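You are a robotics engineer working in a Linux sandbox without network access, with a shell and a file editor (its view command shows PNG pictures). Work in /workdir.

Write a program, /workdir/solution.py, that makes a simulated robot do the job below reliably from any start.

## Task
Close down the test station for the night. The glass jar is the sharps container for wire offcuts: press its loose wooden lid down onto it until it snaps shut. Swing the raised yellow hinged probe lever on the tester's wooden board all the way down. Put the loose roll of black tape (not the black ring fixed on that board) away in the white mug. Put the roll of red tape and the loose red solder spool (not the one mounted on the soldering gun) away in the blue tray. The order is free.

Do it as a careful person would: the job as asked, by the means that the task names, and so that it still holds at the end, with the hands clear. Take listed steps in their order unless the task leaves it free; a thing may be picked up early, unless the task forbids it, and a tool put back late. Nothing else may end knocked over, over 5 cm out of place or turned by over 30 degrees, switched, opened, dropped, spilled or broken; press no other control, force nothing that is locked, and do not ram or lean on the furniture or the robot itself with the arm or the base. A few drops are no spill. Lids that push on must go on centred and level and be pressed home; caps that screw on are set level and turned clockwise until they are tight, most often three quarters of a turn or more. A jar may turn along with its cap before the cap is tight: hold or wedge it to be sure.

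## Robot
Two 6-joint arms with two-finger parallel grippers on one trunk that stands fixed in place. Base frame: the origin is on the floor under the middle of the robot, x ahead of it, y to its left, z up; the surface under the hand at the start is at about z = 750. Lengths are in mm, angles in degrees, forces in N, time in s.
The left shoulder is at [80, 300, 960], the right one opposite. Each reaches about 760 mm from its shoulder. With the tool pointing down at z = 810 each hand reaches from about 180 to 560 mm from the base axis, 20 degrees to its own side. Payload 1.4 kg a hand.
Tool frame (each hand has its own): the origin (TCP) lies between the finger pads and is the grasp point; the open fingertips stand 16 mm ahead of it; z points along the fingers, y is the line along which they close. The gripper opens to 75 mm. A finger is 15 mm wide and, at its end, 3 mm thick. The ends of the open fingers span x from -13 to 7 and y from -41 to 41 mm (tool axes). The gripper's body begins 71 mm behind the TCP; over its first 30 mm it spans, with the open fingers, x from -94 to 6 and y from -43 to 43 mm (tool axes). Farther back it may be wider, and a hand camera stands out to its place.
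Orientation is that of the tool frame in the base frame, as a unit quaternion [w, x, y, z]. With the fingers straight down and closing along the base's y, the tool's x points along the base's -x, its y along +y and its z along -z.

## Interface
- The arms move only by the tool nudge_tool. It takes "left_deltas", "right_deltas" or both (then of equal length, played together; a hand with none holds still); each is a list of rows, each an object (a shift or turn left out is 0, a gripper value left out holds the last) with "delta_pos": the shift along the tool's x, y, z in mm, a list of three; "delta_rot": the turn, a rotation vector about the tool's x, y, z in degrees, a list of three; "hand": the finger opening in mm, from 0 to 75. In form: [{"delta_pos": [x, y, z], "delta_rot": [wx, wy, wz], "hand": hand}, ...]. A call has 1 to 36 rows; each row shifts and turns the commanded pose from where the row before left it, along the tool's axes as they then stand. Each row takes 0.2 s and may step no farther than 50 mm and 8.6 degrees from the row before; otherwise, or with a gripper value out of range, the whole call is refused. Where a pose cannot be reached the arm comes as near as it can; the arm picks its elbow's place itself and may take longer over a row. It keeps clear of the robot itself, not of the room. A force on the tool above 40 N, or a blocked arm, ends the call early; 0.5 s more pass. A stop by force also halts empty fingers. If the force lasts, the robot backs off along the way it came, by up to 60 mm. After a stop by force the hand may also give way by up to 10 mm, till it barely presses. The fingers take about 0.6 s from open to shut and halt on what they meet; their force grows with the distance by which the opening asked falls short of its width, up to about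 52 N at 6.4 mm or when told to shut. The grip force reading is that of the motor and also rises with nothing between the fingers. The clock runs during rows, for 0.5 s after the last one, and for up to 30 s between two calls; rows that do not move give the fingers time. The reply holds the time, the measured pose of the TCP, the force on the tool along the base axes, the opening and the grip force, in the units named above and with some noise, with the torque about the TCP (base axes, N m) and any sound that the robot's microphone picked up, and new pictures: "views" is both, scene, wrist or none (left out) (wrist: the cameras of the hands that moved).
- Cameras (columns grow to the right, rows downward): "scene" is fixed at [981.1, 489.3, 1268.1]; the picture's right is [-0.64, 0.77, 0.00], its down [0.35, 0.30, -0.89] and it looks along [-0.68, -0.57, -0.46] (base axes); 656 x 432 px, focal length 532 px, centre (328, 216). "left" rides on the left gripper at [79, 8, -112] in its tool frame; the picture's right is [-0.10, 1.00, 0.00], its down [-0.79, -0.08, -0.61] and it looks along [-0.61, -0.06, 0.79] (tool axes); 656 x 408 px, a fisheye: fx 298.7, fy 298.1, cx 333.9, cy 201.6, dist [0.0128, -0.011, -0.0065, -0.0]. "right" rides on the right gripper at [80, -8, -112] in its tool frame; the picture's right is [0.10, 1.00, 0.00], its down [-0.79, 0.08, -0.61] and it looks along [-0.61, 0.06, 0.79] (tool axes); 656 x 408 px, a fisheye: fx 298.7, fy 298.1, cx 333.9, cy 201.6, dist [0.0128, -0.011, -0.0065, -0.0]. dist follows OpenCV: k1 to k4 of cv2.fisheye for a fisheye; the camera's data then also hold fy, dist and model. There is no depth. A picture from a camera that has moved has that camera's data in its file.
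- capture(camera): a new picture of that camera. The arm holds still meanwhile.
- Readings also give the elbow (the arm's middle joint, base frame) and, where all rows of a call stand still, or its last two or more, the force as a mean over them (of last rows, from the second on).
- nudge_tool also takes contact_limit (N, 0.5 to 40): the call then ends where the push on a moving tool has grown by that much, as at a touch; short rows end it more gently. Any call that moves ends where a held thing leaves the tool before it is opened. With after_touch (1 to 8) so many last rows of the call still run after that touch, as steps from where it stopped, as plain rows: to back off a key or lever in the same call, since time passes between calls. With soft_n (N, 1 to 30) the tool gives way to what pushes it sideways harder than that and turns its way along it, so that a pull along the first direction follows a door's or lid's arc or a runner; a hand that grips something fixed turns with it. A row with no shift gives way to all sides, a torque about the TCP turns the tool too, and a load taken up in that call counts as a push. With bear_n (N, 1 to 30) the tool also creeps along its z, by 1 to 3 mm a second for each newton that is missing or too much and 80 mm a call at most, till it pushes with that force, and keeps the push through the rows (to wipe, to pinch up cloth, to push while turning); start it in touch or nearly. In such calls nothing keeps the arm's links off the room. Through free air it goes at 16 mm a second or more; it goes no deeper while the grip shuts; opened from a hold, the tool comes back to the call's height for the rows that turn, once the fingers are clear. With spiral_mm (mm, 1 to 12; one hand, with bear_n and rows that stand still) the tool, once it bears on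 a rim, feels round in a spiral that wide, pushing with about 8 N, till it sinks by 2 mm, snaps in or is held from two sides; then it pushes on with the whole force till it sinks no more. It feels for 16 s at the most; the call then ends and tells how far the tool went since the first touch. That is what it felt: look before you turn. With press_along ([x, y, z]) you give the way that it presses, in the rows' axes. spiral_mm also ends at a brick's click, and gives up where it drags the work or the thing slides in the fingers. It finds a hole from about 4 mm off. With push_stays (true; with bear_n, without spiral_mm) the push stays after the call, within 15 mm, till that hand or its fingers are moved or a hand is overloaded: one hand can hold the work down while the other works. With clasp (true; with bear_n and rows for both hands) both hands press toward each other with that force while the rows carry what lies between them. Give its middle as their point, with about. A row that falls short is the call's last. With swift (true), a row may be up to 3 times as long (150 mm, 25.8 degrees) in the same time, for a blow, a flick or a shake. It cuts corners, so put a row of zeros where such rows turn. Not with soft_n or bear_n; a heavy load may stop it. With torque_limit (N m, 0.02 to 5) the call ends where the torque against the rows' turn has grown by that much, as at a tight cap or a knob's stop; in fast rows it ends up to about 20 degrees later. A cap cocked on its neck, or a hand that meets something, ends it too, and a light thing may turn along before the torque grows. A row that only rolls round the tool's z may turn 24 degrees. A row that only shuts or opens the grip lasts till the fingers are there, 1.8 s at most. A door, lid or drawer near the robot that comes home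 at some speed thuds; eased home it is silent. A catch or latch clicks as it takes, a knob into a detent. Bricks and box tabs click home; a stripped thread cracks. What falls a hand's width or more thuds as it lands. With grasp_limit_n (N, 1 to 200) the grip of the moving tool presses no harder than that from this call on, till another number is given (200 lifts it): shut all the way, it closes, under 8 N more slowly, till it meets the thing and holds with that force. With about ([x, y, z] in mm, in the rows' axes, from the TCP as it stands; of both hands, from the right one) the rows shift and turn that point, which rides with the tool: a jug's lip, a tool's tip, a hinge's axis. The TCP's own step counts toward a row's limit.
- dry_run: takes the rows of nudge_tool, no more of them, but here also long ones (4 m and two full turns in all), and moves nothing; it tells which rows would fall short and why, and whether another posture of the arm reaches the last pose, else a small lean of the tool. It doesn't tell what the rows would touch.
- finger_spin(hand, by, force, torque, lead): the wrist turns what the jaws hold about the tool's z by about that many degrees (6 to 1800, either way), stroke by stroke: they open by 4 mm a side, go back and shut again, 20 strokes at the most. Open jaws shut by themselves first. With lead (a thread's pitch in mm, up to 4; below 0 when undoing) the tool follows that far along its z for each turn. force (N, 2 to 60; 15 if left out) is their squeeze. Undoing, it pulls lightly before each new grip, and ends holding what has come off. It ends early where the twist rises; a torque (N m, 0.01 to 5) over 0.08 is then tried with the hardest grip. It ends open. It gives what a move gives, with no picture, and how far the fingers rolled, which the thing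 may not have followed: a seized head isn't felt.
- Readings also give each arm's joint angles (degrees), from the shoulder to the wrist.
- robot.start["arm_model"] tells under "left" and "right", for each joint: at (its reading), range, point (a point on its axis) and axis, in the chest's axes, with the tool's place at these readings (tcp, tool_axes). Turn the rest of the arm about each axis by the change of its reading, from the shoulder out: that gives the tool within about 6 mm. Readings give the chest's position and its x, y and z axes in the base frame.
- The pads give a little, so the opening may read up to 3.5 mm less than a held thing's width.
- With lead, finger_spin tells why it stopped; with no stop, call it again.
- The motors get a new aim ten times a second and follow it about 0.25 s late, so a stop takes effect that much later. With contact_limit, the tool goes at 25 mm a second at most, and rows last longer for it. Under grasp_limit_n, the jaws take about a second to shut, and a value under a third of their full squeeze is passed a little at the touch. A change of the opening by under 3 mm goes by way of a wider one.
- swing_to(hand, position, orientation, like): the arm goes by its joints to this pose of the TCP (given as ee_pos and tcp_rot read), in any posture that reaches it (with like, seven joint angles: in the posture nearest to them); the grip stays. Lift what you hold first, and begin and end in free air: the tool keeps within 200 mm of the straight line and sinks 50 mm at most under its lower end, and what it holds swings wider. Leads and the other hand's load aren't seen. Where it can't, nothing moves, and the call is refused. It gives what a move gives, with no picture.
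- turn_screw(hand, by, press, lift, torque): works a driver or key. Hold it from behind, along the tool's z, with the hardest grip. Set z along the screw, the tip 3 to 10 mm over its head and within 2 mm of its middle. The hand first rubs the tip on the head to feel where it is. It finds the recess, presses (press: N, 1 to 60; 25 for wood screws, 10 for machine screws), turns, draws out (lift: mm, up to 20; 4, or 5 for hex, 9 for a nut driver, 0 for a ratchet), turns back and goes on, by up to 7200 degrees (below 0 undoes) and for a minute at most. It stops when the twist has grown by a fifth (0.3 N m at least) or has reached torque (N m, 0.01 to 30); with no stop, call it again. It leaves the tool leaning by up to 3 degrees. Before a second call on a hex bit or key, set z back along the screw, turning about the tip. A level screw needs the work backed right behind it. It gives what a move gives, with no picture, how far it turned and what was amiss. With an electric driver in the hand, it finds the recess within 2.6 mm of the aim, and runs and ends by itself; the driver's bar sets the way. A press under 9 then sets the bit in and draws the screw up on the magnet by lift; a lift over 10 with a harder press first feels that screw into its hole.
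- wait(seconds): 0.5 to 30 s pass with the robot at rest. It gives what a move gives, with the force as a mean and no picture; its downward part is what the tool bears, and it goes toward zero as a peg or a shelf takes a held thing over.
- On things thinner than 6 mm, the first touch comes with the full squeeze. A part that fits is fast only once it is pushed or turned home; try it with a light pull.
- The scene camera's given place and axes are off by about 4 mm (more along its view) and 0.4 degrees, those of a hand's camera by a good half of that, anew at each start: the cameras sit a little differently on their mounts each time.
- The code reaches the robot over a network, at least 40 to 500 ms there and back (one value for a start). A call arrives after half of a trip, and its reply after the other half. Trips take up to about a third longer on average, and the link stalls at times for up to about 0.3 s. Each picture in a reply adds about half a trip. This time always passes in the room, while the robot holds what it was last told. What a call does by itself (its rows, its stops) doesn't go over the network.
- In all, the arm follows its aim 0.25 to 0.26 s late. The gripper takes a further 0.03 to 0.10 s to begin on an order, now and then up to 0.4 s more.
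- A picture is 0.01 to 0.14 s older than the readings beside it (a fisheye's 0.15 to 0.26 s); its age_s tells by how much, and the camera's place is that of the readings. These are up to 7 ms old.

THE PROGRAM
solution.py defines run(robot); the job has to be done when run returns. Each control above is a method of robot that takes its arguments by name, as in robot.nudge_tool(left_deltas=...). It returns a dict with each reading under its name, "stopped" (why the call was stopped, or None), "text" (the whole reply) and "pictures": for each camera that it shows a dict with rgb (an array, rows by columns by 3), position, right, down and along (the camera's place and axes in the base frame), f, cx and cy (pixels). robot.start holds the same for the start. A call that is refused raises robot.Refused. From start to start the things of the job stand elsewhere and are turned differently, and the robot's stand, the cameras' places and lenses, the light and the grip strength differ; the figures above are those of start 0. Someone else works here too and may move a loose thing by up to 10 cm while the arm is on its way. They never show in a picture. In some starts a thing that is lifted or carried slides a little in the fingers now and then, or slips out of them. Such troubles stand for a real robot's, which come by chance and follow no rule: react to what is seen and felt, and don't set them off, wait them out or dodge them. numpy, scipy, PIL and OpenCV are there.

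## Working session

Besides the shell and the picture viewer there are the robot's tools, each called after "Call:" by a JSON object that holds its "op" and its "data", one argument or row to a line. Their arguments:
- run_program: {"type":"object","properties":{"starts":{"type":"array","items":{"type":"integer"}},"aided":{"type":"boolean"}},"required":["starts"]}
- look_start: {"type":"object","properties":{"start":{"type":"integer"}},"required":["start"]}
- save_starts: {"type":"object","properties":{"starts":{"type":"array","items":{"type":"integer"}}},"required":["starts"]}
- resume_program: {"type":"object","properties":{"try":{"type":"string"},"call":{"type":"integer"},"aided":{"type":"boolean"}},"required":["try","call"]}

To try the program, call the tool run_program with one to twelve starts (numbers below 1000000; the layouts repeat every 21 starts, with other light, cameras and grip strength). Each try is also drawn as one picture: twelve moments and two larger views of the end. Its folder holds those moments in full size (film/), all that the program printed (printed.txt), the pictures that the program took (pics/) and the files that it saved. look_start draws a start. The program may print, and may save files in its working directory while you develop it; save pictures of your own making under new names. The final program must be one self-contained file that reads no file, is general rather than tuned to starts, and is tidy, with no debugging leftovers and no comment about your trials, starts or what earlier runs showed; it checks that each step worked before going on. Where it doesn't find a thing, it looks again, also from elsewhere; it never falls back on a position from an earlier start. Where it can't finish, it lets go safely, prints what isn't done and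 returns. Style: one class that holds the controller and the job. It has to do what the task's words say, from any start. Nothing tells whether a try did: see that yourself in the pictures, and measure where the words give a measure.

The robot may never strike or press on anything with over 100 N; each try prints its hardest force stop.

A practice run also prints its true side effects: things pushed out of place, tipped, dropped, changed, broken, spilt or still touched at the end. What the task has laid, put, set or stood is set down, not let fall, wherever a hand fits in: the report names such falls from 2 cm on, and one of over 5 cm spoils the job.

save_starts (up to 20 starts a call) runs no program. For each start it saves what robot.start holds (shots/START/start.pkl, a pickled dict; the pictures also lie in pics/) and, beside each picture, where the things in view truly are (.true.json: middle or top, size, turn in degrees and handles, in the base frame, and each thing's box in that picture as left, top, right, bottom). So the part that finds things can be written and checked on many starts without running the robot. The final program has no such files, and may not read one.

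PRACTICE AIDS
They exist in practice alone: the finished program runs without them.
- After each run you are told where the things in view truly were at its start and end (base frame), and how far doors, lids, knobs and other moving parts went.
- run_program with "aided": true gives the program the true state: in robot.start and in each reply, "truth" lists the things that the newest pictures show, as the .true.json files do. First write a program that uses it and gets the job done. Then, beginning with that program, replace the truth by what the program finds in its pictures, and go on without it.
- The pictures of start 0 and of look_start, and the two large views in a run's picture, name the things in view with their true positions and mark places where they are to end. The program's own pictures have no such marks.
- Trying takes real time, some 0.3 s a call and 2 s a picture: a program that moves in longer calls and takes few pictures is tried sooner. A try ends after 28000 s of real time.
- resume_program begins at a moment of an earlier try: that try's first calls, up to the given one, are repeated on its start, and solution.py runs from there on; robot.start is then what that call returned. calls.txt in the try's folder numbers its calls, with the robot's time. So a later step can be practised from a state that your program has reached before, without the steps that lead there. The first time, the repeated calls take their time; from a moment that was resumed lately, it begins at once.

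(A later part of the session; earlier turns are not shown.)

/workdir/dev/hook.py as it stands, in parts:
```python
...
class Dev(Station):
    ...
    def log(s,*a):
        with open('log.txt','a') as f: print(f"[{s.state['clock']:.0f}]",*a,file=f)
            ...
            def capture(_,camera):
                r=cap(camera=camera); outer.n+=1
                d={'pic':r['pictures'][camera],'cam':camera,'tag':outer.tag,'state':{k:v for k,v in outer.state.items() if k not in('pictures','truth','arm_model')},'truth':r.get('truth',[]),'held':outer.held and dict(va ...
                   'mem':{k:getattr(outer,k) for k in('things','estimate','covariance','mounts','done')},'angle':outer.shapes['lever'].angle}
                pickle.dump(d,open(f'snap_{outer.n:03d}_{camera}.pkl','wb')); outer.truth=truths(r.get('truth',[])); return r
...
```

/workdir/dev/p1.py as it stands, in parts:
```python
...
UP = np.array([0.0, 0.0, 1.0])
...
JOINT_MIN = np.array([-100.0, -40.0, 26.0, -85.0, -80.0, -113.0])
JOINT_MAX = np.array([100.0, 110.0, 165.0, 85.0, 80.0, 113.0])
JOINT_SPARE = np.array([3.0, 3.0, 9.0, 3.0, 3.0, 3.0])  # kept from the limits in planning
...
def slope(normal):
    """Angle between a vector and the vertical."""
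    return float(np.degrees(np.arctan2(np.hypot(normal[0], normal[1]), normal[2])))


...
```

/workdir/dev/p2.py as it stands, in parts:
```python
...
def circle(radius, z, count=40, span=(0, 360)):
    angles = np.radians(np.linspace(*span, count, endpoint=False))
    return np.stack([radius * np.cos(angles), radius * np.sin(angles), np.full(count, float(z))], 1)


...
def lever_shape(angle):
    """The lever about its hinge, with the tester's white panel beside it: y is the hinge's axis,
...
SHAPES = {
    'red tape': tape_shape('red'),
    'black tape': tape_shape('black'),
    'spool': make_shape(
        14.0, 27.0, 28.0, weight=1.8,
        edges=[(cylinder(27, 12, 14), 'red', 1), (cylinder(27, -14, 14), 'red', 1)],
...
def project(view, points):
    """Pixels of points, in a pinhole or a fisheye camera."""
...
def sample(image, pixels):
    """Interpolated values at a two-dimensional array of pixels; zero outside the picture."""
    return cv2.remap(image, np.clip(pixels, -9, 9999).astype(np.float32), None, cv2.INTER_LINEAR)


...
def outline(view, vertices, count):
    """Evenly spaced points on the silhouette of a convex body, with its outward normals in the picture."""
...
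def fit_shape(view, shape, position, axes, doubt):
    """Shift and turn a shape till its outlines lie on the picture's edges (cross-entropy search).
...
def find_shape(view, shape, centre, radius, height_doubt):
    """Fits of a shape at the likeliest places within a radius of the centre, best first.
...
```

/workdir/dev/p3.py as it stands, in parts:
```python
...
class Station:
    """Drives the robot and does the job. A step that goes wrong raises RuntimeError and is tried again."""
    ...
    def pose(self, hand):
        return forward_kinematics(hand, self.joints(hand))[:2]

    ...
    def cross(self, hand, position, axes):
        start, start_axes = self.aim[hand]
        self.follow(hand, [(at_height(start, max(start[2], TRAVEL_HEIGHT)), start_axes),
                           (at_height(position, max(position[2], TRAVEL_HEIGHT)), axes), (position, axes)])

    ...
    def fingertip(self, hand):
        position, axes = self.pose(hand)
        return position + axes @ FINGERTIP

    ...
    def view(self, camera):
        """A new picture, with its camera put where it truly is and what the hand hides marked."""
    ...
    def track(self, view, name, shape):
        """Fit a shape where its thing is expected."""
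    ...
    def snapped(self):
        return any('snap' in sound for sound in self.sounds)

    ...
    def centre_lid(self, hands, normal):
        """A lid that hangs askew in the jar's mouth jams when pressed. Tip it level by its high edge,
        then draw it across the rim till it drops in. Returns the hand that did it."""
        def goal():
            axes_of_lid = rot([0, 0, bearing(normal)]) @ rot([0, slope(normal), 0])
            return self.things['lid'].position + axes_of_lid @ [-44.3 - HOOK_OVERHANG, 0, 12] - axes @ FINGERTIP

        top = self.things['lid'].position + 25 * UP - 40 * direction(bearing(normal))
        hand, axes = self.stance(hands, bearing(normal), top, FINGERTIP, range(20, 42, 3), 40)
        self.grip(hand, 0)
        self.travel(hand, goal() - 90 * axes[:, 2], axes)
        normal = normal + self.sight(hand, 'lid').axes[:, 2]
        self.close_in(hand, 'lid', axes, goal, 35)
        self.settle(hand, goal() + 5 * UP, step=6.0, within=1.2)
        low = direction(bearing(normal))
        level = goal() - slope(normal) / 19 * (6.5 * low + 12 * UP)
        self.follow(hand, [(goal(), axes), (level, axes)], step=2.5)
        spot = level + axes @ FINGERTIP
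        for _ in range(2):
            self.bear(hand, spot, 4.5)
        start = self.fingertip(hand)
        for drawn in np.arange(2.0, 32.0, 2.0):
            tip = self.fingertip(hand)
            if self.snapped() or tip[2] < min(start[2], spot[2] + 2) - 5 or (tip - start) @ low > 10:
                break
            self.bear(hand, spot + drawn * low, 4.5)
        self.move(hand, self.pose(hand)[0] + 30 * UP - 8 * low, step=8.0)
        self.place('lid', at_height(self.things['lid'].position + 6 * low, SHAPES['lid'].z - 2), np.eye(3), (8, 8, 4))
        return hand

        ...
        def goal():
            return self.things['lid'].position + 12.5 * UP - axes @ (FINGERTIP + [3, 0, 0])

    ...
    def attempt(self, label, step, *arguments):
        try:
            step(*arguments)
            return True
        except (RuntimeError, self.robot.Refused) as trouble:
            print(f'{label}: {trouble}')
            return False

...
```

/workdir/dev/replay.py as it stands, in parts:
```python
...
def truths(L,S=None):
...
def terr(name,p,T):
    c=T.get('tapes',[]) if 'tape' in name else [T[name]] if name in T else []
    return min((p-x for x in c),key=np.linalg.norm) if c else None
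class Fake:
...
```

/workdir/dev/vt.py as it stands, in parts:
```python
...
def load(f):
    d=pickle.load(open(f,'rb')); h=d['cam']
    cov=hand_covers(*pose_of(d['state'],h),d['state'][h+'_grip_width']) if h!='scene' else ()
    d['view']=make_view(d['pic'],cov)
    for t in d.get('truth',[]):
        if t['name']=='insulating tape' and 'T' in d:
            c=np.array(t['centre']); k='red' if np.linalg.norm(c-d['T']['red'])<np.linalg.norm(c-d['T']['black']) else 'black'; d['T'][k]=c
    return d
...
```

```bash
cd /workdir/dev; cat > t_pitch.py <<'E'
from replay import *
rows=[]
for run in sorted(glob.glob('/workdir/runs/01[79]_start*'))[int(sys.argv[1])::2]:
    fs=sorted(glob.glob(run+'/snap*.pkl')); last=pickle.load(open(fs[-1],'rb')); T=truths(last['truth']); M=last['mem']
    shift=np.median([terr(k,t.position,T) for k,t in M['things'].items() if k in T or k=='red tape'],0)*[1,1,0]
    R=Fake(); R.start=last['state']; S=Station(R)
    for f in fs:
        d=R.d=pickle.load(open(f,'rb')); h=d['cam']
        if h=='scene': continue
        S.state=d['state']; S.held=d['held'] and SimpleNamespace(**d['held']); S.estimate=M['estimate'].copy(); S.mounts={k:list(v) for k,v in M['mounts'].items()}
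        v=S.view(h); T=truths(d['truth']); res=[]
        cands=[(k,T[k]) for k in('spool','mug','lid') if k in T]+[(k,c) for c in T.get('tapes',[]) for k in('red tape','black tape')]
        for k,c in cands:
            c=c+shift
            if not sample(v.seen,project(v,c[None])[None]).any() or (S.held and S.held.name==k): continue
            fit=fit_shape(v,SHAPES[k],c,np.eye(3),[9,9,6,*([12,12] if k=='lid' else [2,2]),0])
            if fit.score>.45 and fit.seen>.6:
                a,b=c-v.position,fit.position-v.position; w=np.degrees(np.cross(a,b)/np.linalg.norm(a)/np.linalg.norm(b)); ax=v.hinges[3]; u=a/np.linalg.norm(a)
                res.append(w@ax/max(1-(u@ax)**2,.3))
        if res:
            q=S.state[h+'_joint angles']; rows.append((int(run.split('start')[1]),int(f.split('snap_')[1][:3]),h=='left',q[3],q[4],180-slope(S.pose(h)[1][:,2]),bool(S.held),np.median(res),len(res)))
np.save(f'/tmp/pitch{sys.argv[1]}.npy',np.array(rows,float))
E
export OMP_NUM_THREADS=1; (python3 t_pitch.py 0 &  python3 t_pitch.py 1; wait); python3 - <<'E'
import numpy as np
np.set_printoptions(precision=1,suppress=True,linewidth=190)
A=np.r_[np.load('/tmp/pitch0.npy'),np.load('/tmp/pitch1.npy')]
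print(len(A),A[:,7].std()); print('start n left elbow wrist tilt held resid cnt'); print(A[np.abs(A[:,7])>1.0])
for c,e in ((4,range(-20,100,10)),(5,range(0,60,6))):
    print([ (lo,int(m.sum()),round(float(np.median(A[m,7])),2)) for lo in e for m in [(A[:,c]>=lo)&(A[:,c]<lo+e.step)] if m.any()])
print(A[A[:,4]>72])
E
```

```text
277 0.6006980348050344
start n left elbow wrist tilt held resid cnt
[[ 21.   15.    0.   79.9  40.2  11.9   0.   -1.    4. ]
 [ 27.   22.    1.   55.6  49.9  36.    0.   -1.8   2. ]
 [ 47.    6.    0.   43.6  69.1  13.5   0.   -1.3   4. ]
 [ 47.   17.    0.   68.3  27.   36.2   0.   -1.3   1. ]
 [ 50.   12.    1.   95.9  43.7  11.8   0.    1.2   2. ]
 [ 50.   16.    1.   77.3  42.6  11.4   0.    1.3   3. ]
 [ 46.   24.    1.   69.8  16.4  48.4   1.   -1.3   2. ]
 [ 49.   11.    1.   76.9  65.8  11.9   0.    1.1   2. ]
 [ 49.   15.    1.   89.2  51.1  11.7   0.    1.1   3. ]
 [ 49.   16.    1.   94.   36.3  11.6   0.    1.    2. ]
 [ 52.    6.    0.   29.4  82.2  14.2   0.    5.7   3. ]
 [ 52.    9.    0.   31.7  80.4  14.4   0.    3.7   4. ]
 [ 52.   16.    1.  116.7   6.3  29.5   0.    1.    3. ]
 [ 52.   20.    1.   97.9  24.7  29.8   0.    1.3   1. ]
 [ 52.   27.    1.   73.1  41.5  18.    0.    1.1   1. ]]
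[(-10, 6, 0.08), (0, 5, 0.27), (10, 17, 0.03), (20, 16, -0.06), (30, 35, 0.07), (40, 32, 0.3), (50, 38, -0.09), (60, 55, -0.11), (70, 70, 0.14), (80, 3, 3.69)]
[(6, 34, 0.36), (12, 112, 0.09), (18, 59, -0.03), (24, 12, 0.19), (30, 22, 0.04), (36, 21, 0.04), (42, 9, -0.1), (48, 7, -0.13), (54, 1, -0.43)]
[[21.   1.   0.  85.4 74.1 13.3  0.  -0.2  4. ]
 [21.   2.   1.  85.9 74.  15.3  0.   0.4  4. ]
 [21.  28.   1.  84.6 74.5 15.9  0.   0.7  4. ]
 [27.   1.   0.  85.6 74.  12.9  0.  -0.1  3. ]
 [27.   2.   1.  85.7 73.9 17.2  0.   0.3  4. ]
 [27.   3.   1.  85.8 75.1 15.5  0.   0.4  4. ]
 [27.  31.   1.  84.2 75.9 15.8  0.   0.6  3. ]
 [43.   1.   0.  85.8 73.7 16.9  0.   0.1  5. ]
 [43.   2.   1.  85.6 74.1 17.2  0.   0.5  5. ]
 [43.   6.   0.  38.8 75.  16.8  0.  -0.2  5. ]
 [43.   7.   0.  41.1 73.2 16.4  0.  -0.3  4. ]
 [43.  24.   0.  86.5 74.5 16.   0.  -0.1  4. ]
 [43.  25.   1.  84.5 76.3 15.4  0.   0.5  4. ]
 [45.   1.   0.  85.8 74.2 17.7  0.   0.3  5. ]
 [45.   2.   1.  85.3 74.3 14.8  0.   0.3  5. ]
 [45.   4.   0.  68.6 75.4 19.5  0.   0.3  3. ]
 [45.  27.   0.  86.1 75.2 16.   0.   0.3  3. ]
 [45.  28.   1.  86.3 72.6 16.1  0.   0.1  4. ]
 [47.   1.   0.  85.3 74.5 10.1  0.  -0.1  3. ]
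 [47.   2.   1.  86.  73.7 13.5  0.   0.3  4. ]
 [47.   7.   0.  33.  73.2 15.3  0.  -0.8  4. ]
 [50.   1.   0.  85.7 74.1 14.7  0.   0.2  4. ]
 [50.   2.   1.  85.8 74.  13.7  0.   0.6  5. ]
 [50.   6.   0.  38.8 73.4 16.2  0.  -0.3  4. ]
 [50.   7.   0.  39.8 72.7 16.   0.  -0.6  4. ]
 [50.  24.   0.  87.  72.1 15.8  0.   0.   3. ]
 [24.   1.   0.  85.2 74.7 17.6  0.   0.   5. ]
 [24.   2.   1.  85.1 74.4 14.6  0.   0.1  5. ]
 [24.   4.   0.  70.8 73.3 20.   0.   0.4  4. ]
 [24.  27.   0.  86.3 75.4 16.4  0.   0.1  4. ]
 [24.  28.   1.  86.2 72.6 16.   0.   0.1  4. ]
 [24.  33.   0.  85.6 75.9 16.2  0.   0.1  4. ]
 [24.  34.   1.  86.3 72.8 15.6  0.   0.   4. ]
 [30.   1.   0.  85.8 74.3 16.   0.   0.1  4. ]
 [30.   2.   1.  85.8 74.  16.6  0.   0.8  5. ]
 [30.  21.   1.  44.3 73.9 11.6  0.   0.1  4. ]
 [30.  27.   0.  87.3 73.6 15.5  0.   0.1  3. ]
 [30.  28.   1.  84.7 75.1 16.   0.   0.6  3. ]
 [44.   1.   0.  85.5 73.9 13.9  0.   0.2  3. ]
 [44.   2.   1.  85.8 74.  15.4  0.   0.1  5. ]
 [44.   6.   0.  39.  72.8 16.4  0.  -0.2  3. ]
 [44.  29.   1.  85.3 73.7 16.1  0.   0.3  4. ]
 [46.   1.   0.  85.4 74.  13.4  0.  -0.   3. ]
 [46.   2.   1.  86.1 73.7 17.   0.   0.1  4. ]
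 [46.  28.   1.  85.1 75.1 16.3  0.   0.1  3. ]
 [49.   1.   0.  85.3 74.5 17.4  0.   0.3  3. ]
 [49.   2.   1.  84.9 74.3 14.7  0.   0.8  5. ]
 [49.   6.   0.  39.1 75.2 17.5  0.   0.1  3. ]
 [49.   7.   0.  39.1 75.7 16.6  0.  -0.4  4. ]
 [49.  14.   1.  27.2 80.6 11.6  0.   0.5  3. ]
 [49.  24.   0.  87.4 74.8 16.8  0.   0.3  3. ]
 [49.  25.   1.  86.  73.  16.1  0.   0.5  3. ]
 [52.   1.   0.  86.3 73.7 18.9  0.   0.6  4. ]
 [52.   2.   1.  85.9 73.6 14.9  0.   0.4  4. ]
 [52.   6.   0.  29.4 82.2 14.2  0.   5.7  3. ]
 [52.   9.   0.  31.7 80.4 14.4  0.   3.7  4. ]
 [52.  31.   0.  84.4 76.3 17.   0.   0.3  3. ]
 [52.  32.   1.  85.1 73.5 16.2  0.   0.2  4. ]]
```

```bash
cd /workdir; cat > dev/lidlog.py <<'E'
import re,sys,glob,numpy as np
for f in sorted(glob.glob(f'/workdir/runs/{sys.argv[1]}_start*/log.txt')):
    L=open(f).read().split('===== lever')[0].split('\n'); out=[]; est=None; low=None; rel=None
    for l in L:
        m=re.search(r'lid:[\d.]+\((.*?)\) s(\d+)@(-?\d+).*TRUE lid \[(.*?)\] (\d+)',l)
        if m:
            e=np.array(m[1].split(','),float); c=np.array(m[4].split(),float)
            if out and 'after' not in ''.join(out): out.append(f'after:{m[5]}deg')
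            if not out: est,low,tl=c+e,np.array([np.cos(np.radians(int(m[3]))),np.sin(np.radians(int(m[3]))),0]),m[2]
        m=re.search(r'centre_lid(/bear|/settle)? \w \d+ aim \[(.*?)\] err \[(.*?)\]',l)
        if m and est is not None:
            p=np.array(m[2].split(),float)+np.array(m[3].split(),float)
            if m[1]=='/settle': rel=p; out=[f's{tl} top{p[2]:.0f}']
            elif rel is not None: out.append(f"({(p-rel)@low:.0f},{p[2]-rel[2]:.0f})"+('S' if 'snap' in l else ''))
    print(f.split('/')[-2],' '.join(out))
E
python3 dev/lidlog.py 017; python3 dev/lidlog.py 019; ls runs | tr '\n' ' '; python3 - <<'E'
import json,glob
for f in glob.glob('/workdir/shots/0/**/*scene*.true.json',recursive=True):
    L=json.load(open(f)); L=L if isinstance(L,list) else L['things']
    print([x for x in L if x['name'] in('lid','glass storage jar','mug')])
E
```

```text
017_start21 s18 top888 (-4,-10) (-12,-13) (-12,-14) (-11,-15) (-11,-15) (-10,-15) (-10,-15) (-10,-14) (-10,-14) (-10,-15) (-3,-23) (-14,8) after:0deg
017_start24 s18 top888 (-6,-13) (-10,-16) (-10,-17) (-9,-17) (-9,-17) (-9,-17) (-8,-17) (-8,-17) (-5,-22) (-5,-27) (-13,5)S after:0deg
017_start27 s17 top894 (-8,-16) (-14,-20) (-15,-22) (-15,-22) (-13,-31) (-20,2) after:0deg
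017_start30 s19 top890 (-5,-14) (-13,-19) (-16,-31) (-15,-46) (-23,-15) after:0deg
019_start43 s19 top890 (-5,-13) (-15,-17) (-18,-31) (-17,-47) (-24,-16) after:0deg
019_start44 s18 top888 (-5,-11) (-12,-13) (-12,-14) (-12,-14) (-12,-14) (-11,-15) (-11,-14) (-11,-14) (-10,-14) (-9,-14) (-4,-22) (-11,12)S after:0deg
019_start45 s19 top890 (-8,-15) (-8,-17) (-10,-17) (-8,-17) (-8,-17) (-8,-18) (-7,-18) (-7,-17) (-6,-17) (-5,-17) (0,-25) (-9,4)S after:0deg
019_start46 s18 top888 (-6,-10) (-14,-19) (-16,-32) (-16,-40) (-23,-7) after:0deg
019_start47 s17 top888 (-5,-15) (-11,-20) (-12,-25) (-12,-26) (-11,-26) (-10,-27) (-10,-26) (-10,-27) (-10,-27) (-10,-27) (-9,-26) (-8,-27) (-6,-27) (-4,-26) (-1,-27) (-8,6)S after:0deg
019_start49 s20 top892 (-6,-16) (-16,-25) (-16,-37) (-16,-50) (-21,-17) after:0deg
019_start50 s18 top889 (-6,-14) (-11,-16) (-10,-16) (-10,-16) (-9,-16) (-7,-16) (-7,-16) (-7,-16) (-7,-16) (-7,-16) (-6,-16) (-2,-25) (-10,7) after:0deg
019_start52 s20 top892 (-7,-19) (-13,-24) (-16,-38) (-18,-49) (-26,-18) after:13deg
003_start10 004_start1 004_start14 005_start1 006_start1 007_start1 008_start1 009_start1 010_start1 011_start1 014_start7 015_start21 015_start23 015_start24 015_start27 015_start30 015_start33 015_start36 015_start40 016_start21 017_start21 017_start24 017_start27 017_start30 018_start24 019_start43 019_start44 019_start45 019_start46 019_start47 019_start49 019_start50 019_start52 [{'name': 'glass storage jar', 'centre': [530.0, -64.0, 792.0], 'size': [90.0, 90.0, 84.0], 'yaw': -135.0, 'tilt': 0, 'foot_top_z': [750.0, 834.0], 'box': [212, 257, 274, 317]}, {'name': 'mug', 'centre': [658.0, 6.0, 797.0], 'size': [116.0, 78.0, 95.0], 'yaw': 146.0, 'tilt': 0, 'foot_top_z': [750.0, 845.0], 'handles': [[613.0, 36.0, 805.0]], 'box': [158, 291, 251, 384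]}, {'name': 'lid', 'centre': [527.0, -67.0, 844.0], 'size': [90.0, 90.0, 25.0], 'yaw': -135.0, 'tilt': 19, 'foot_top_z': [817.0, 871.0], 'box': [211, 223, 271, 275]}]
```

```bash
cd /workdir/dev; cat > e8.py <<'E'

HOOK_OVERHANG=-11.0
class Exp(Dev):
    def bear(s,hand,spot,force):
        super().bear(hand,spot,force)
        T=truths(s.robot.capture(camera='scene').get('truth',[]))
        if 'lid' in T and 'jar' in T: s.log('TRUTH F',force,'lid',T['lid']-T['jar'],T['tilt'],'jar',T['jar'],'tip',s.fingertip(hand)-T['jar'],'told',spot-T['jar'],s.state[hand+'_contact_force'],s.snapped())
def run(robot):
    S=Exp(robot); S.attempt('survey',S.inspect); S.attempt('lid',S.close_lid)
E
python3 - <<'E'
s=open('p3.py').read()
a="level = goal() - slope(normal) / 19 * (6.5 * low + 12 * UP)"
assert a in s
s=s.replace(a,"level = goal() - slope(normal) / 19 * (8 * low + 9 * UP)")
open('p3.py','w').write(s)
s=open('p1.py').read()
s=s.replace("JOINT_MAX = np.array([100.0, 110.0, 165.0, 85.0, 80.0, 113.0])","JOINT_MAX = np.array([100.0, 110.0, 165.0, 77.0, 80.0, 113.0])")
open('p1.py','w').write(s)
E
./mk.sh hook.py e8.py
```

```text
(no output)
```

Call:
{"op": "run_program", "data": {
  "starts": [52,49],
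  "aided": true
}}

```text
start 52: the program ran to its end; ended at 66 s after 70 calls; force stops 0; side effects: none; picture: runs/020_start52/film.png
truly, at the start (base frame, mm): glass storage jar middle [495.0, -28.0, 792.0], turned -135.0 degrees; probe lever middle [534.0, -246.0, 823.0], turned to 95.0 degrees (shut 0.0, open 95.0); insulating tape middle [545.0, 165.0, 759.0], turned 35.0 degrees; mug middle [602.0, 51.0, 797.0], turned 116.0 degrees; solder spool middle [477.0, 83.0, 764.0], turned -38.0 degrees; blue tray middle [334.0, -99.0, 765.0], turned 51.0 degrees; insulating tape middle [407.0, 30.0, 759.0], turned 75.0 degrees; led tester cord middle [514.0, -343.0, 776.0]; kitchen scale middle [226.0, -247.0, 759.0], turned -135.0 degrees; led tester plug middle [516.0, -460.0, 787.0], turned -135.0 degrees; fume fan cord middle [576.0, -314.0, 761.0]; fume fan plug middle [445.0, -530.0, 787.0], turned -135.0 degrees; test button middle [625.0, -206.0, 817.0], slid to -0.0 (shut 0.0, open 4.0); soldering gun plug middle [455.0, 125.0, 665.0], turned -135.0 degrees; gun power switch middle [664.0, 307.0, 786.0], slid to 8.0 (shut 0.0, open 8.0); lid middle [492.0, -32.0, 844.0], turned -135.0 degrees
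truly, at the end (base frame, mm): glass storage jar middle [495.0, -28.0, 792.0], turned -135.0 degrees; probe lever middle [534.0, -246.0, 823.0], turned to 95.0 degrees (shut 0.0, open 95.0); insulating tape middle [545.0, 165.0, 759.0], turned 35.0 degrees; mug middle [602.0, 51.0, 797.0], turned 116.0 degrees; solder spool middle [477.0, 83.0, 764.0], turned -38.0 degrees; blue tray middle [334.0, -99.0, 765.0], turned 51.0 degrees; insulating tape middle [407.0, 30.0, 759.0], turned 75.0 degrees; lid middle [495.0, -28.0, 838.0], turned -134.0 degrees; test button middle [625.0, -206.0, 817.0], slid to -0.0 (shut 0.0, open 4.0); voltage dial middle [660.0, -177.0, 820.0], turned to 0.0 degrees (shut -40.0, open 40.0); tester power switch middle [700.0, -134.0, 818.0], slid to 0.0 (shut 0.0, open 12.0); soldering gun plug middle [455.0, 125.0, 665.0], turned -135.0 degrees; fume fan cord middle [576.0, -314.0, 761.0]; led tester cord middle [514.0, -343.0, 776.0]; kitchen scale middle [226.0, -247.0, 759.0], turned -135.0 degrees; steel wool middle [771.0, 99.0, 768.0], turned -135.0 degrees
truly, parts that move: probe lever turns from 0 (shut) to 95 (open) degrees: 95 at the start, 95 to 95 on the way, 95 at the end; test button slides from 0 (shut) to 4 (open) mm: -0 at the start, -0 to -0 on the way, -0 at the end; gun power switch slides from 0 (shut) to 8 (open) mm: 8 at the start, 8 to 8 on the way, 8 at the end; voltage dial turns from -40 (shut) to 40 (open) degrees: 0 at the start, 0 to 0 on the way, 0 at the end; tester power switch slides from 0 (shut) to 12 (open) mm: 0 at the start, 0 to 0 on the way, 0 at the end

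start 49: the program ran to its end; ended at 57 s after 52 calls; force stops 0; side effects: none; picture: runs/020_start49/film.png
truly, at the start (base frame, mm): glass storage jar middle [495.0, -28.0, 792.0], turned -135.0 degrees; probe lever middle [534.0, -246.0, 823.0], turned to 95.0 degrees (shut 0.0, open 95.0); insulating tape middle [591.0, 165.0, 759.0], turned 80.0 degrees; mug middle [630.0, 50.0, 797.0], turned -135.0 degrees; solder spool middle [445.0, 127.0, 764.0], turned -160.0 degrees; blue tray middle [327.0, -99.0, 765.0], turned -133.0 degrees; insulating tape middle [381.0, 22.0, 759.0], turned 25.0 degrees; kitchen scale middle [226.0, -247.0, 759.0], turned -135.0 degrees; lid middle [492.0, -32.0, 844.0], turned -135.0 degrees; soldering gun plug middle [455.0, 125.0, 665.0], turned -135.0 degrees; led tester cord middle [514.0, -343.0, 776.0]
truly, at the end (base frame, mm): glass storage jar middle [495.0, -28.0, 792.0], turned -135.0 degrees; probe lever middle [534.0, -246.0, 823.0], turned to 95.0 degrees (shut 0.0, open 95.0); insulating tape middle [591.0, 165.0, 759.0], turned 80.0 degrees; mug middle [630.0, 50.0, 797.0], turned -135.0 degrees; solder spool middle [445.0, 127.0, 764.0], turned -160.0 degrees; blue tray middle [327.0, -99.0, 765.0], turned -133.0 degrees; insulating tape middle [381.0, 22.0, 759.0], turned 25.0 degrees; lid middle [493.0, -31.0, 842.0], turned -135.0 degrees; test button middle [625.0, -206.0, 817.0], slid to -0.0 (shut 0.0, open 4.0); voltage dial middle [660.0, -177.0, 820.0], turned to 0.0 degrees (shut -40.0, open 40.0); tester power switch middle [700.0, -134.0, 818.0], slid to 0.0 (shut 0.0, open 12.0); soldering gun plug middle [455.0, 125.0, 665.0], turned -135.0 degrees; fume fan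 cord middle [576.0, -314.0, 761.0]; led tester cord middle [514.0, -343.0, 776.0]; kitchen scale middle [226.0, -247.0, 759.0], turned -135.0 degrees; steel wool middle [771.0, 99.0, 768.0], turned -135.0 degrees
truly, parts that move: probe lever turns from 0 (shut) to 95 (open) degrees: 95 at the start, 95 to 95 on the way, 95 at the end; test button slides from 0 (shut) to 4 (open) mm: -0 at the start, -0 to -0 on the way, -0 at the end; voltage dial turns from -40 (shut) to 40 (open) degrees: 0 at the start, 0 to 0 on the way, 0 at the end; tester power switch slides from 0 (shut) to 12 (open) mm: 0 at the start, 0 to 0 on the way, 0 at the end
lid: the lid is still askew
```

```bash
cd /workdir; for d in runs/020_*; do echo $d; grep "TRUTH\|TROUBLE" $d/log.txt | cut -c1-170; done
```

```text
runs/020_start49
[34] TRUTH F 4.5 lid [-4. -5. 55.] 0 jar [495. -28. 792.] tip [-24.  -27.8  69.7] told [-27.1 -30.1  64. ] [1.3, 0.7, 3.5] False
[35] TRUTH F 4.5 lid [-4. -5. 55.] 1 jar [495. -28. 792.] tip [-24.2 -28.1  69.5] told [-27.1 -30.1  64. ] [-2.7, -1.2, 2.9] False
[36] TRUTH F 4.5 lid [-4. -5. 55.] 0 jar [495. -28. 792.] tip [-24.3 -27.4  69.4] told [-25.7 -28.7  64. ] [-4.4, -1.9, 3.0] False
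[38] TRUTH F 4.5 lid [-4. -5. 55.] 0 jar [495. -28. 792.] tip [-24.2 -27.2  69.3] told [-24.3 -27.3  64. ] [-5.0, -2.6, 3.1] False
[39] TRUTH F 4.5 lid [-4. -5. 55.] 0 jar [495. -28. 792.] tip [-24.3 -26.9  69.3] told [-22.8 -25.8  64. ] [-4.5, -2.0, 5.0] False
[40] TRUTH F 4.5 lid [-4. -5. 55.] 0 jar [495. -28. 792.] tip [-24.7 -26.4  69.3] told [-21.4 -24.4  64. ] [-5.4, -2.1, 5.5] False
[42] TRUTH F 4.5 lid [-4. -5. 55.] 0 jar [495. -28. 792.] tip [-24.6 -26.2  69.3] told [-20. -23.  64.] [-6.7, -3.0, 5.3] False
[43] TRUTH F 4.5 lid [-4. -5. 55.] 0 jar [495. -28. 792.] tip [-24.4 -25.9  69.5] told [-18.6 -21.6  64. ] [-1.7, -1.1, 5.0] False
[44] TRUTH F 4.5 lid [-4. -5. 55.] 0 jar [495. -28. 792.] tip [-24.3 -25.6  69.5] told [-17.2 -20.2  64. ] [-5.2, -3.3, 5.4] False
[46] TRUTH F 4.5 lid [-4. -5. 55.] 0 jar [495. -28. 792.] tip [-24.6 -25.3  69.2] told [-15.8 -18.8  64. ] [-5.7, -4.2, 5.5] False
[47] TRUTH F 4.5 lid [-4. -5. 55.] 0 jar [495. -28. 792.] tip [-23.4 -24.   69.4] told [-14.4 -17.3  64. ] [-5.4, -3.4, 5.7] False
[48] TRUTH F 4.5 lid [-4. -5. 55.] 0 jar [495. -28. 792.] tip [-22.8 -23.4  69.5] told [-13.  -15.9  64. ] [-5.3, -3.7, 6.0] False
[50] TRUTH F 4.5 lid [-4. -5. 55.] 0 jar [495. -28. 792.] tip [-21.6 -22.6  69.5] told [-11.5 -14.5  64. ] [-5.4, -4.8, 4.8] False
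[51] TRUTH F 4.5 lid [-3. -5. 55.] 0 jar [495. -28. 792.] tip [-21.  -22.   69.4] told [-10.1 -13.1  64. ] [-4.7, -5.0, 5.2] False
[52] TRUTH F 4.5 lid [-1. -3. 51.] 9 jar [495. -28. 792.] tip [-16.  -17.8  70.3] told [ -8.7 -11.7  64. ] [-5.5, -3.4, 4.3] False
[57] TROUBLE lid RuntimeError('the lid is still askew')
runs/020_start52
[32] TRUTH F 4.5 lid [-5. -6. 55.] 0 jar [495. -28. 792.] tip [-19.  -24.5  66.9] told [-19.2 -25.6  63.8] [-1.6, -0.9, 1.8] False
[33] TRUTH F 4.5 lid [-5. -6. 55.] 0 jar [495. -28. 792.] tip [-19.1 -24.7  66.8] told [-19.2 -25.6  63.8] [1.1, 0.3, 3.2] False
[34] TRUTH F 4.5 lid [-5. -6. 55.] 0 jar [495. -28. 792.] tip [-19.8 -23.6  66.5] told [-17.9 -24.   63.8] [-4.4, -2.0, 5.0] False
[35] TRUTH F 4.5 lid [-5. -6. 55.] 0 jar [495. -28. 792.] tip [-20.1 -22.6  66.3] told [-16.6 -22.5  63.8] [-8.9, -6.0, 4.6] False
[36] TRUTH F 4.5 lid [-5. -5. 55.] 0 jar [495. -28. 792.] tip [-20.1 -22.6  66.5] told [-15.4 -20.9  63.8] [-7.6, -3.7, 5.0] False
[37] TRUTH F 4.5 lid [-5. -5. 55.] 0 jar [495. -28. 792.] tip [-19.9 -22.6  66.5] told [-14.1 -19.4  63.8] [-5.0, -2.8, 4.9] False
[38] TRUTH F 4.5 lid [-5. -5. 55.] 0 jar [495. -28. 792.] tip [-20.  -22.3  66.5] told [-12.9 -17.8  63.8] [-6.2, -4.6, 4.9] False
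[39] TRUTH F 4.5 lid [-5. -5. 55.] 0 jar [495. -28. 792.] tip [-19.9 -22.3  66.6] told [-11.6 -16.2  63.8] [-5.6, -4.1, 4.2] False
[40] TRUTH F 4.5 lid [-5. -5. 55.] 0 jar [495. -28. 792.] tip [-19.8 -22.3  66.6] told [-10.4 -14.7  63.8] [-6.3, -3.7, 5.7] False
[41] TRUTH F 4.5 lid [-5. -5. 55.] 0 jar [495. -28. 792.] tip [-19.8 -22.   66.7] told [ -9.1 -13.1  63.8] [-4.9, -3.4, 4.7] False
[42] TRUTH F 4.5 lid [-5. -5. 55.] 0 jar [495. -28. 792.] tip [-20.  -21.6  66.4] told [ -7.9 -11.6  63.8] [-6.2, -5.3, 6.4] False
[44] TRUTH F 4.5 lid [-5. -5. 55.] 0 jar [495. -28. 792.] tip [-18.9 -20.6  66.3] told [ -6.6 -10.   63.8] [-10.8, -6.5, 6.0] False
[45] TRUTH F 4.5 lid [-5. -5. 55.] 0 jar [495. -28. 792.] tip [-18.5 -20.3  66.4] told [-5.3 -8.5 63.8] [-6.0, -4.0, 7.6] False
[46] TRUTH F 4.5 lid [-4. -5. 55.] 0 jar [495. -28. 792.] tip [-17.7 -19.5  66.6] told [-4.1 -6.9 63.8] [-6.5, -4.9, 6.5] False
[47] TRUTH F 4.5 lid [-4. -5. 55.] 0 jar [495. -28. 792.] tip [-16.2 -18.2  66.7] told [-2.8 -5.3 63.8] [-7.0, -4.4, 5.0] False
[48] TRUTH F 4.5 lid [-4. -5. 54.] 1 jar [495. -28. 792.] tip [-14.7 -16.5  66.6] told [-1.6 -3.8 63.8] [-6.4, -4.9, 5.3] False
[49] TRUTH F 4.5 lid [ 1.  0. 46.] 2 jar [495. -28. 792.] tip [ -8.6 -11.3  57.4] told [-0.3 -2.2 63.8] [-1.3, -1.8, 4.4] False
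[60] TRUTH F 5 lid [ 0.  0. 46.] 0 jar [495. -28. 792.] tip [ 8.   7.8 58.7] told [10.   8.  59.7] [-7.1, -4.2, 1.9] True
[62] TRUTH F 10 lid [ 0.  0. 46.] 0 jar [495. -28. 792.] tip [ 7.8  6.3 57.7] told [10.   8.  59.7] [1.2, 0.8, 10.4] True
[62] TRUTH F 15 lid [ 0.  0. 46.] 0 jar [495. -28. 792.] tip [ 7.   6.9 57.2] told [10.   8.  59.7] [4.3, 2.1, 14.0] True
[64] TRUTH F 0 lid [ 0.  0. 46.] 0 jar [495. -28. 792.] tip [ 9.   6.9 58.7] told [10.   8.  59.7] [-2.5, -0.8, 1.9] True
```

```bash
cd /workdir; for s in 43 44 45 46 47 49 50 52; do echo $s $(sed -n '/===== lever/,/===== red/p' runs/019_start$s/log.txt | grep -v LOOK | tail -10 | head -8 | sed 's/.*err //; s/  */ /g; s/heard: //' | tr '\n' '|'); done; cd dev; cat > t_one.py <<'E'
from replay import *
def load(run,n):
    R=Fake(); d=R.d=pickle.load(open(glob.glob(f'/workdir/runs/{run}/snap_{n:03d}_*.pkl')[0],'rb')); R.start=d['state']; S=Station(R)
    for k,v in d['mem'].items(): setattr(S,k,v)
    S.shapes['lever']=lever_shape(d['angle']); S.held=d['held'] and SimpleNamespace(**d['held'])
    return S,d,truths(d['truth'])
if __name__=='__main__':
  for run,n,name in (('019_start44',12,'tray'),('019_start44',13,'tray'),('019_start44',14,'tray'),('019_start47',3,'tray'),('019_start45',13,'tray'),('019_start45',13,'spool'),('019_start46',20,'black tape')):
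    S,d,T=load(run,n); v=S.view(d['cam']); sh=SHAPES[name]; th=S.things[name]
    f=S.track(v,name,sh); print(run,n,name,'track %.2f seen %.2f'%(f.score,f.seen),terr(name,f.position,T),end=' ')
    f=fit_shape(v,sh,th.position,th.axes,[30,30,1,0,0,4]); print('wide %.2f seen %.2f'%(f.score,f.seen),terr(name,f.position,T),end=' ')
    print([(round(f.score,2),round(float(f.seen),2),terr(name,f.position,T)) for f in find_shape(v,sh,th.position,125.,0. if d['cam']=='scene' else 5.)])
E
OMP_NUM_THREADS=1 python3 t_one.py | sed 's/np.float32//g; s/np.float64//g; s/array//g'
```

```text
43 [ 1. 0.5 -3.9] w 11.7|[ 4.9 -2.5 6.4] w 11.8|[ 3. -0.9 -0.5] w 11.8|[ 2.9 -0.8 -1. ] w 11.8|[ 3.1 -1.9 -1.6] w 11.8|[ 2.9 -0.3 -1. ] w 11.8|[ 0.1 0.2 -0.5] w 35.9 thud|[-1.3 -0.8 0. ] w 35.9|
44 [-0.9 0.5 -2.9] w 11.8|[ 4.4 -1.7 7.1] w 11.8|[ 3. -0.9 0.8] w 11.8|[ 2.9 -0.9 -0.3] w 11.8|[ 2.3 -0.3 -3. ] w 11.8|[ 2.7 -0.1 -1.7] w 11.8|[ 2.7 -0.4 -1.2] w 35.7|[-0.7 -1.6 -0.5] w 35.7|
45 [ 3. -0.4 -1.3] w 11.6|[ 8. 1.6 11.1] w 11.9|[4. 0.8 0.6] w 11.9 thud|[3.9 0.7 0.8] w 11.6|[3.7 0.4 0.1] w 11.6|[4.2 0.7 0.6] w 11.6|[3.7 0. 1.9] w 35.6|[2.4 0.9 1.3] w 35.6|
46 [-0.4 0.2 -5.6] w 11.8|[ 6.5 -3.6 10.5] w 11.6|[ 4.4 -1.2 3.4] w 11.6|[ 3.7 -1.2 0.6] w 11.6|[ 3.7 -1.2 0.6] w 11.6|[ 3.8 -1.1 1.8] w 11.6|[-0.2 -0.6 1.2] w 35.6 thud|[-0.7 -2.2 -0.4] w 35.6|
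47 [-0.5 -0.7 0.2] w 11.7|[ 0.9 -0.2 2.9] w 11.9|[0.1 0.4 0.3] w 11.7 thud|[ 0.1 -0. 0.2] w 11.7|[-0. 0.9 0.3] w 11.7|[ 0.5 -0. 1.3] w 11.7|[ 0.3 -0.1 0.8] w 35.9|[-0.1 0.6 0.4] w 35.9|
49 [ 2.3 0.7 -4.6] w 11.6|[ 5.5 -1.4 7.3] w 12.0|[ 4.5 -0.7 2.5] w 12.0|[ 3.5 -0.4 -0.8] w 12.0|[ 2.8 0.2 -3.2] w 12.0 thud|[ 3.9 -1.1 -2.3] w 12.0|[-0.5 -2.1 -2.3] w 36.0|[-1. -0.3 -0.2] w 36.0|
50 [ 0.6 0.5 -2.6] w 11.8|[ 4.5 -2.3 7.6] w 11.8|[ 2.5 -0.3 -0.7] w 11.9|[ 2.3 -1. -2.4] w 11.8|[ 2.5 -1.6 -2.2] w 11.8|[ 2.6 -0. -1.5] w 11.8|[ 0.6 -0.2 -1. ] w 35.8|[-1.2 -0.5 -0.2] w 35.8|
52 [ 2.9 0.6 -3.2] w 11.8|[ 6.6 -3.6 11.4] w 11.8|[ 4.1 -1.8 3.3] w 11.9|[ 3.4 -1.9 -1.1] w 11.9|[ 3.5 -0.9 -0.7] w 11.8|[ 3.8 -1.6 0.1] w 11.8|[ 0.9 -1.5 0. ] w 35.8 thud|[ 1. -2.2 2.5] w 35.8|
019_start44 12 tray track 0.42 seen 0.39 [ 16.1 -24.2   6.3] wide 0.69 seen 0.45 [-8.3  2.2  0.2] [((0.39), 0.46, ([-8.9,  2.8,  0.1])), ((0.14), 0.35, ([ -2.3, -41.3,  -2.8])), ((0.0), 0.0, ([ -84.3, -116.6,    9.5]))]
019_start44 13 tray track 0.49 seen 0.39 [ 20.3 -27.6  -0.4] wide 0.59 seen 0.38 [-8.  -2.1 -0. ] [((0.33), 0.46, ([ 46.7, -51.4,  -1. ]))]
019_start44 14 tray track 0.23 seen 1.00 [ 16.2 -30.3  -0.6] wide 0.54 seen 1.00 [-8.6  0.2  0.1] [((0.26), 1.0, ([-9.2,  0.4, -0. ])), ((0.21), 1.0, ([-10.5,   1.1,  -0. ]))]
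019_start47 3 tray track 0.52 seen 1.00 [2.  3.6 5.9] wide 0.51 seen 1.00 [-10.9  -7.1  -1.2] [((0.53), 1.0, ([-35.5,  25.4,   0. ]))]
019_start45 13 tray track 0.47 seen 0.39 [-12.8   3.8   1.3] wide 0.55 seen 0.40 [ 8.3  6.4 -1. ] [((0.31), 0.45, ([37.2, 13.6, -8.6])), ((0.15), 0.4, ([-67.2,   3.1,  -1.7]))]
019_start45 13 spool track 0.22 seen 0.18 [ 5.5  3.3 -2.1] wide 0.21 seen 0.18 [ 5.3  0.8 -1.1] [((0.44), 1.0, ([ -63.9, -100.3,  -12.2]))]
019_start46 20 black tape track 0.21 seen 1.00 [ 0.9 -0.3 -1.7] wide 0.25 seen 1.00 [ -3.2 -15.2  -2.7] [((0.06), 0.99, ([-104.7,   49.7,   -1.3])), ((0.05), 1.0, ([-15.9,  22.2,   6.2])), ((0.03), 0.46, ([-75.7,  99.5,  -1.4])), ((0.01), 1.0, ([ 56.8, 104.3,   5.4]))]
```

```bash
cd /workdir/dev; cat > t_col.py <<'E'
from t_one import *
S,d,T=load(sys.argv[1],int(sys.argv[2])); name=sys.argv[3]; v=S.view(d['cam']); sh=SHAPES[name]; f=S.track(v,name,sh); print(f.score,f.seen)
c=project(v,f.position).astype(int); im=d['pic']['rgb'].copy(); K=4; y0,x0=max(c[1]-50,0),max(c[0]-80,0)
crop=lambda a:cv2.resize(a[y0:y0+100,x0:x0+160],None,fx=K,fy=K,interpolation=cv2.INTER_LINEAR)
A=crop(im); B=cv2.cvtColor(crop((v.colour[sh.edges[0][1]]*255).astype(np.uint8)),cv2.COLOR_GRAY2RGB)
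for vert,_,_ in sh.edges:
    for p in project(v,outline(v,f.position+vert@f.axes.T,60)[0]): cv2.circle(B,tuple(((p-[x0,y0]+.5)*K).astype(int)),2,(255,0,0),-1)
print([im[c[1]+k,c[0]+25] for k in range(-25,26,8)])
cv2.imwrite('z.png',np.hstack([A,B])[:,:,::-1])
E
python3 t_col.py 019_start46 20 'black tape' | sed 's/array//g; s/, dtype=uint8//g'
```

```text
0.2104268 1.0
[([16, 11,  2]), ([22, 19, 13]), ([24, 20, 13]), ([24, 20, 12]), ([53, 51, 50]), ([142, 134, 116]), ([91, 83, 65])]
```

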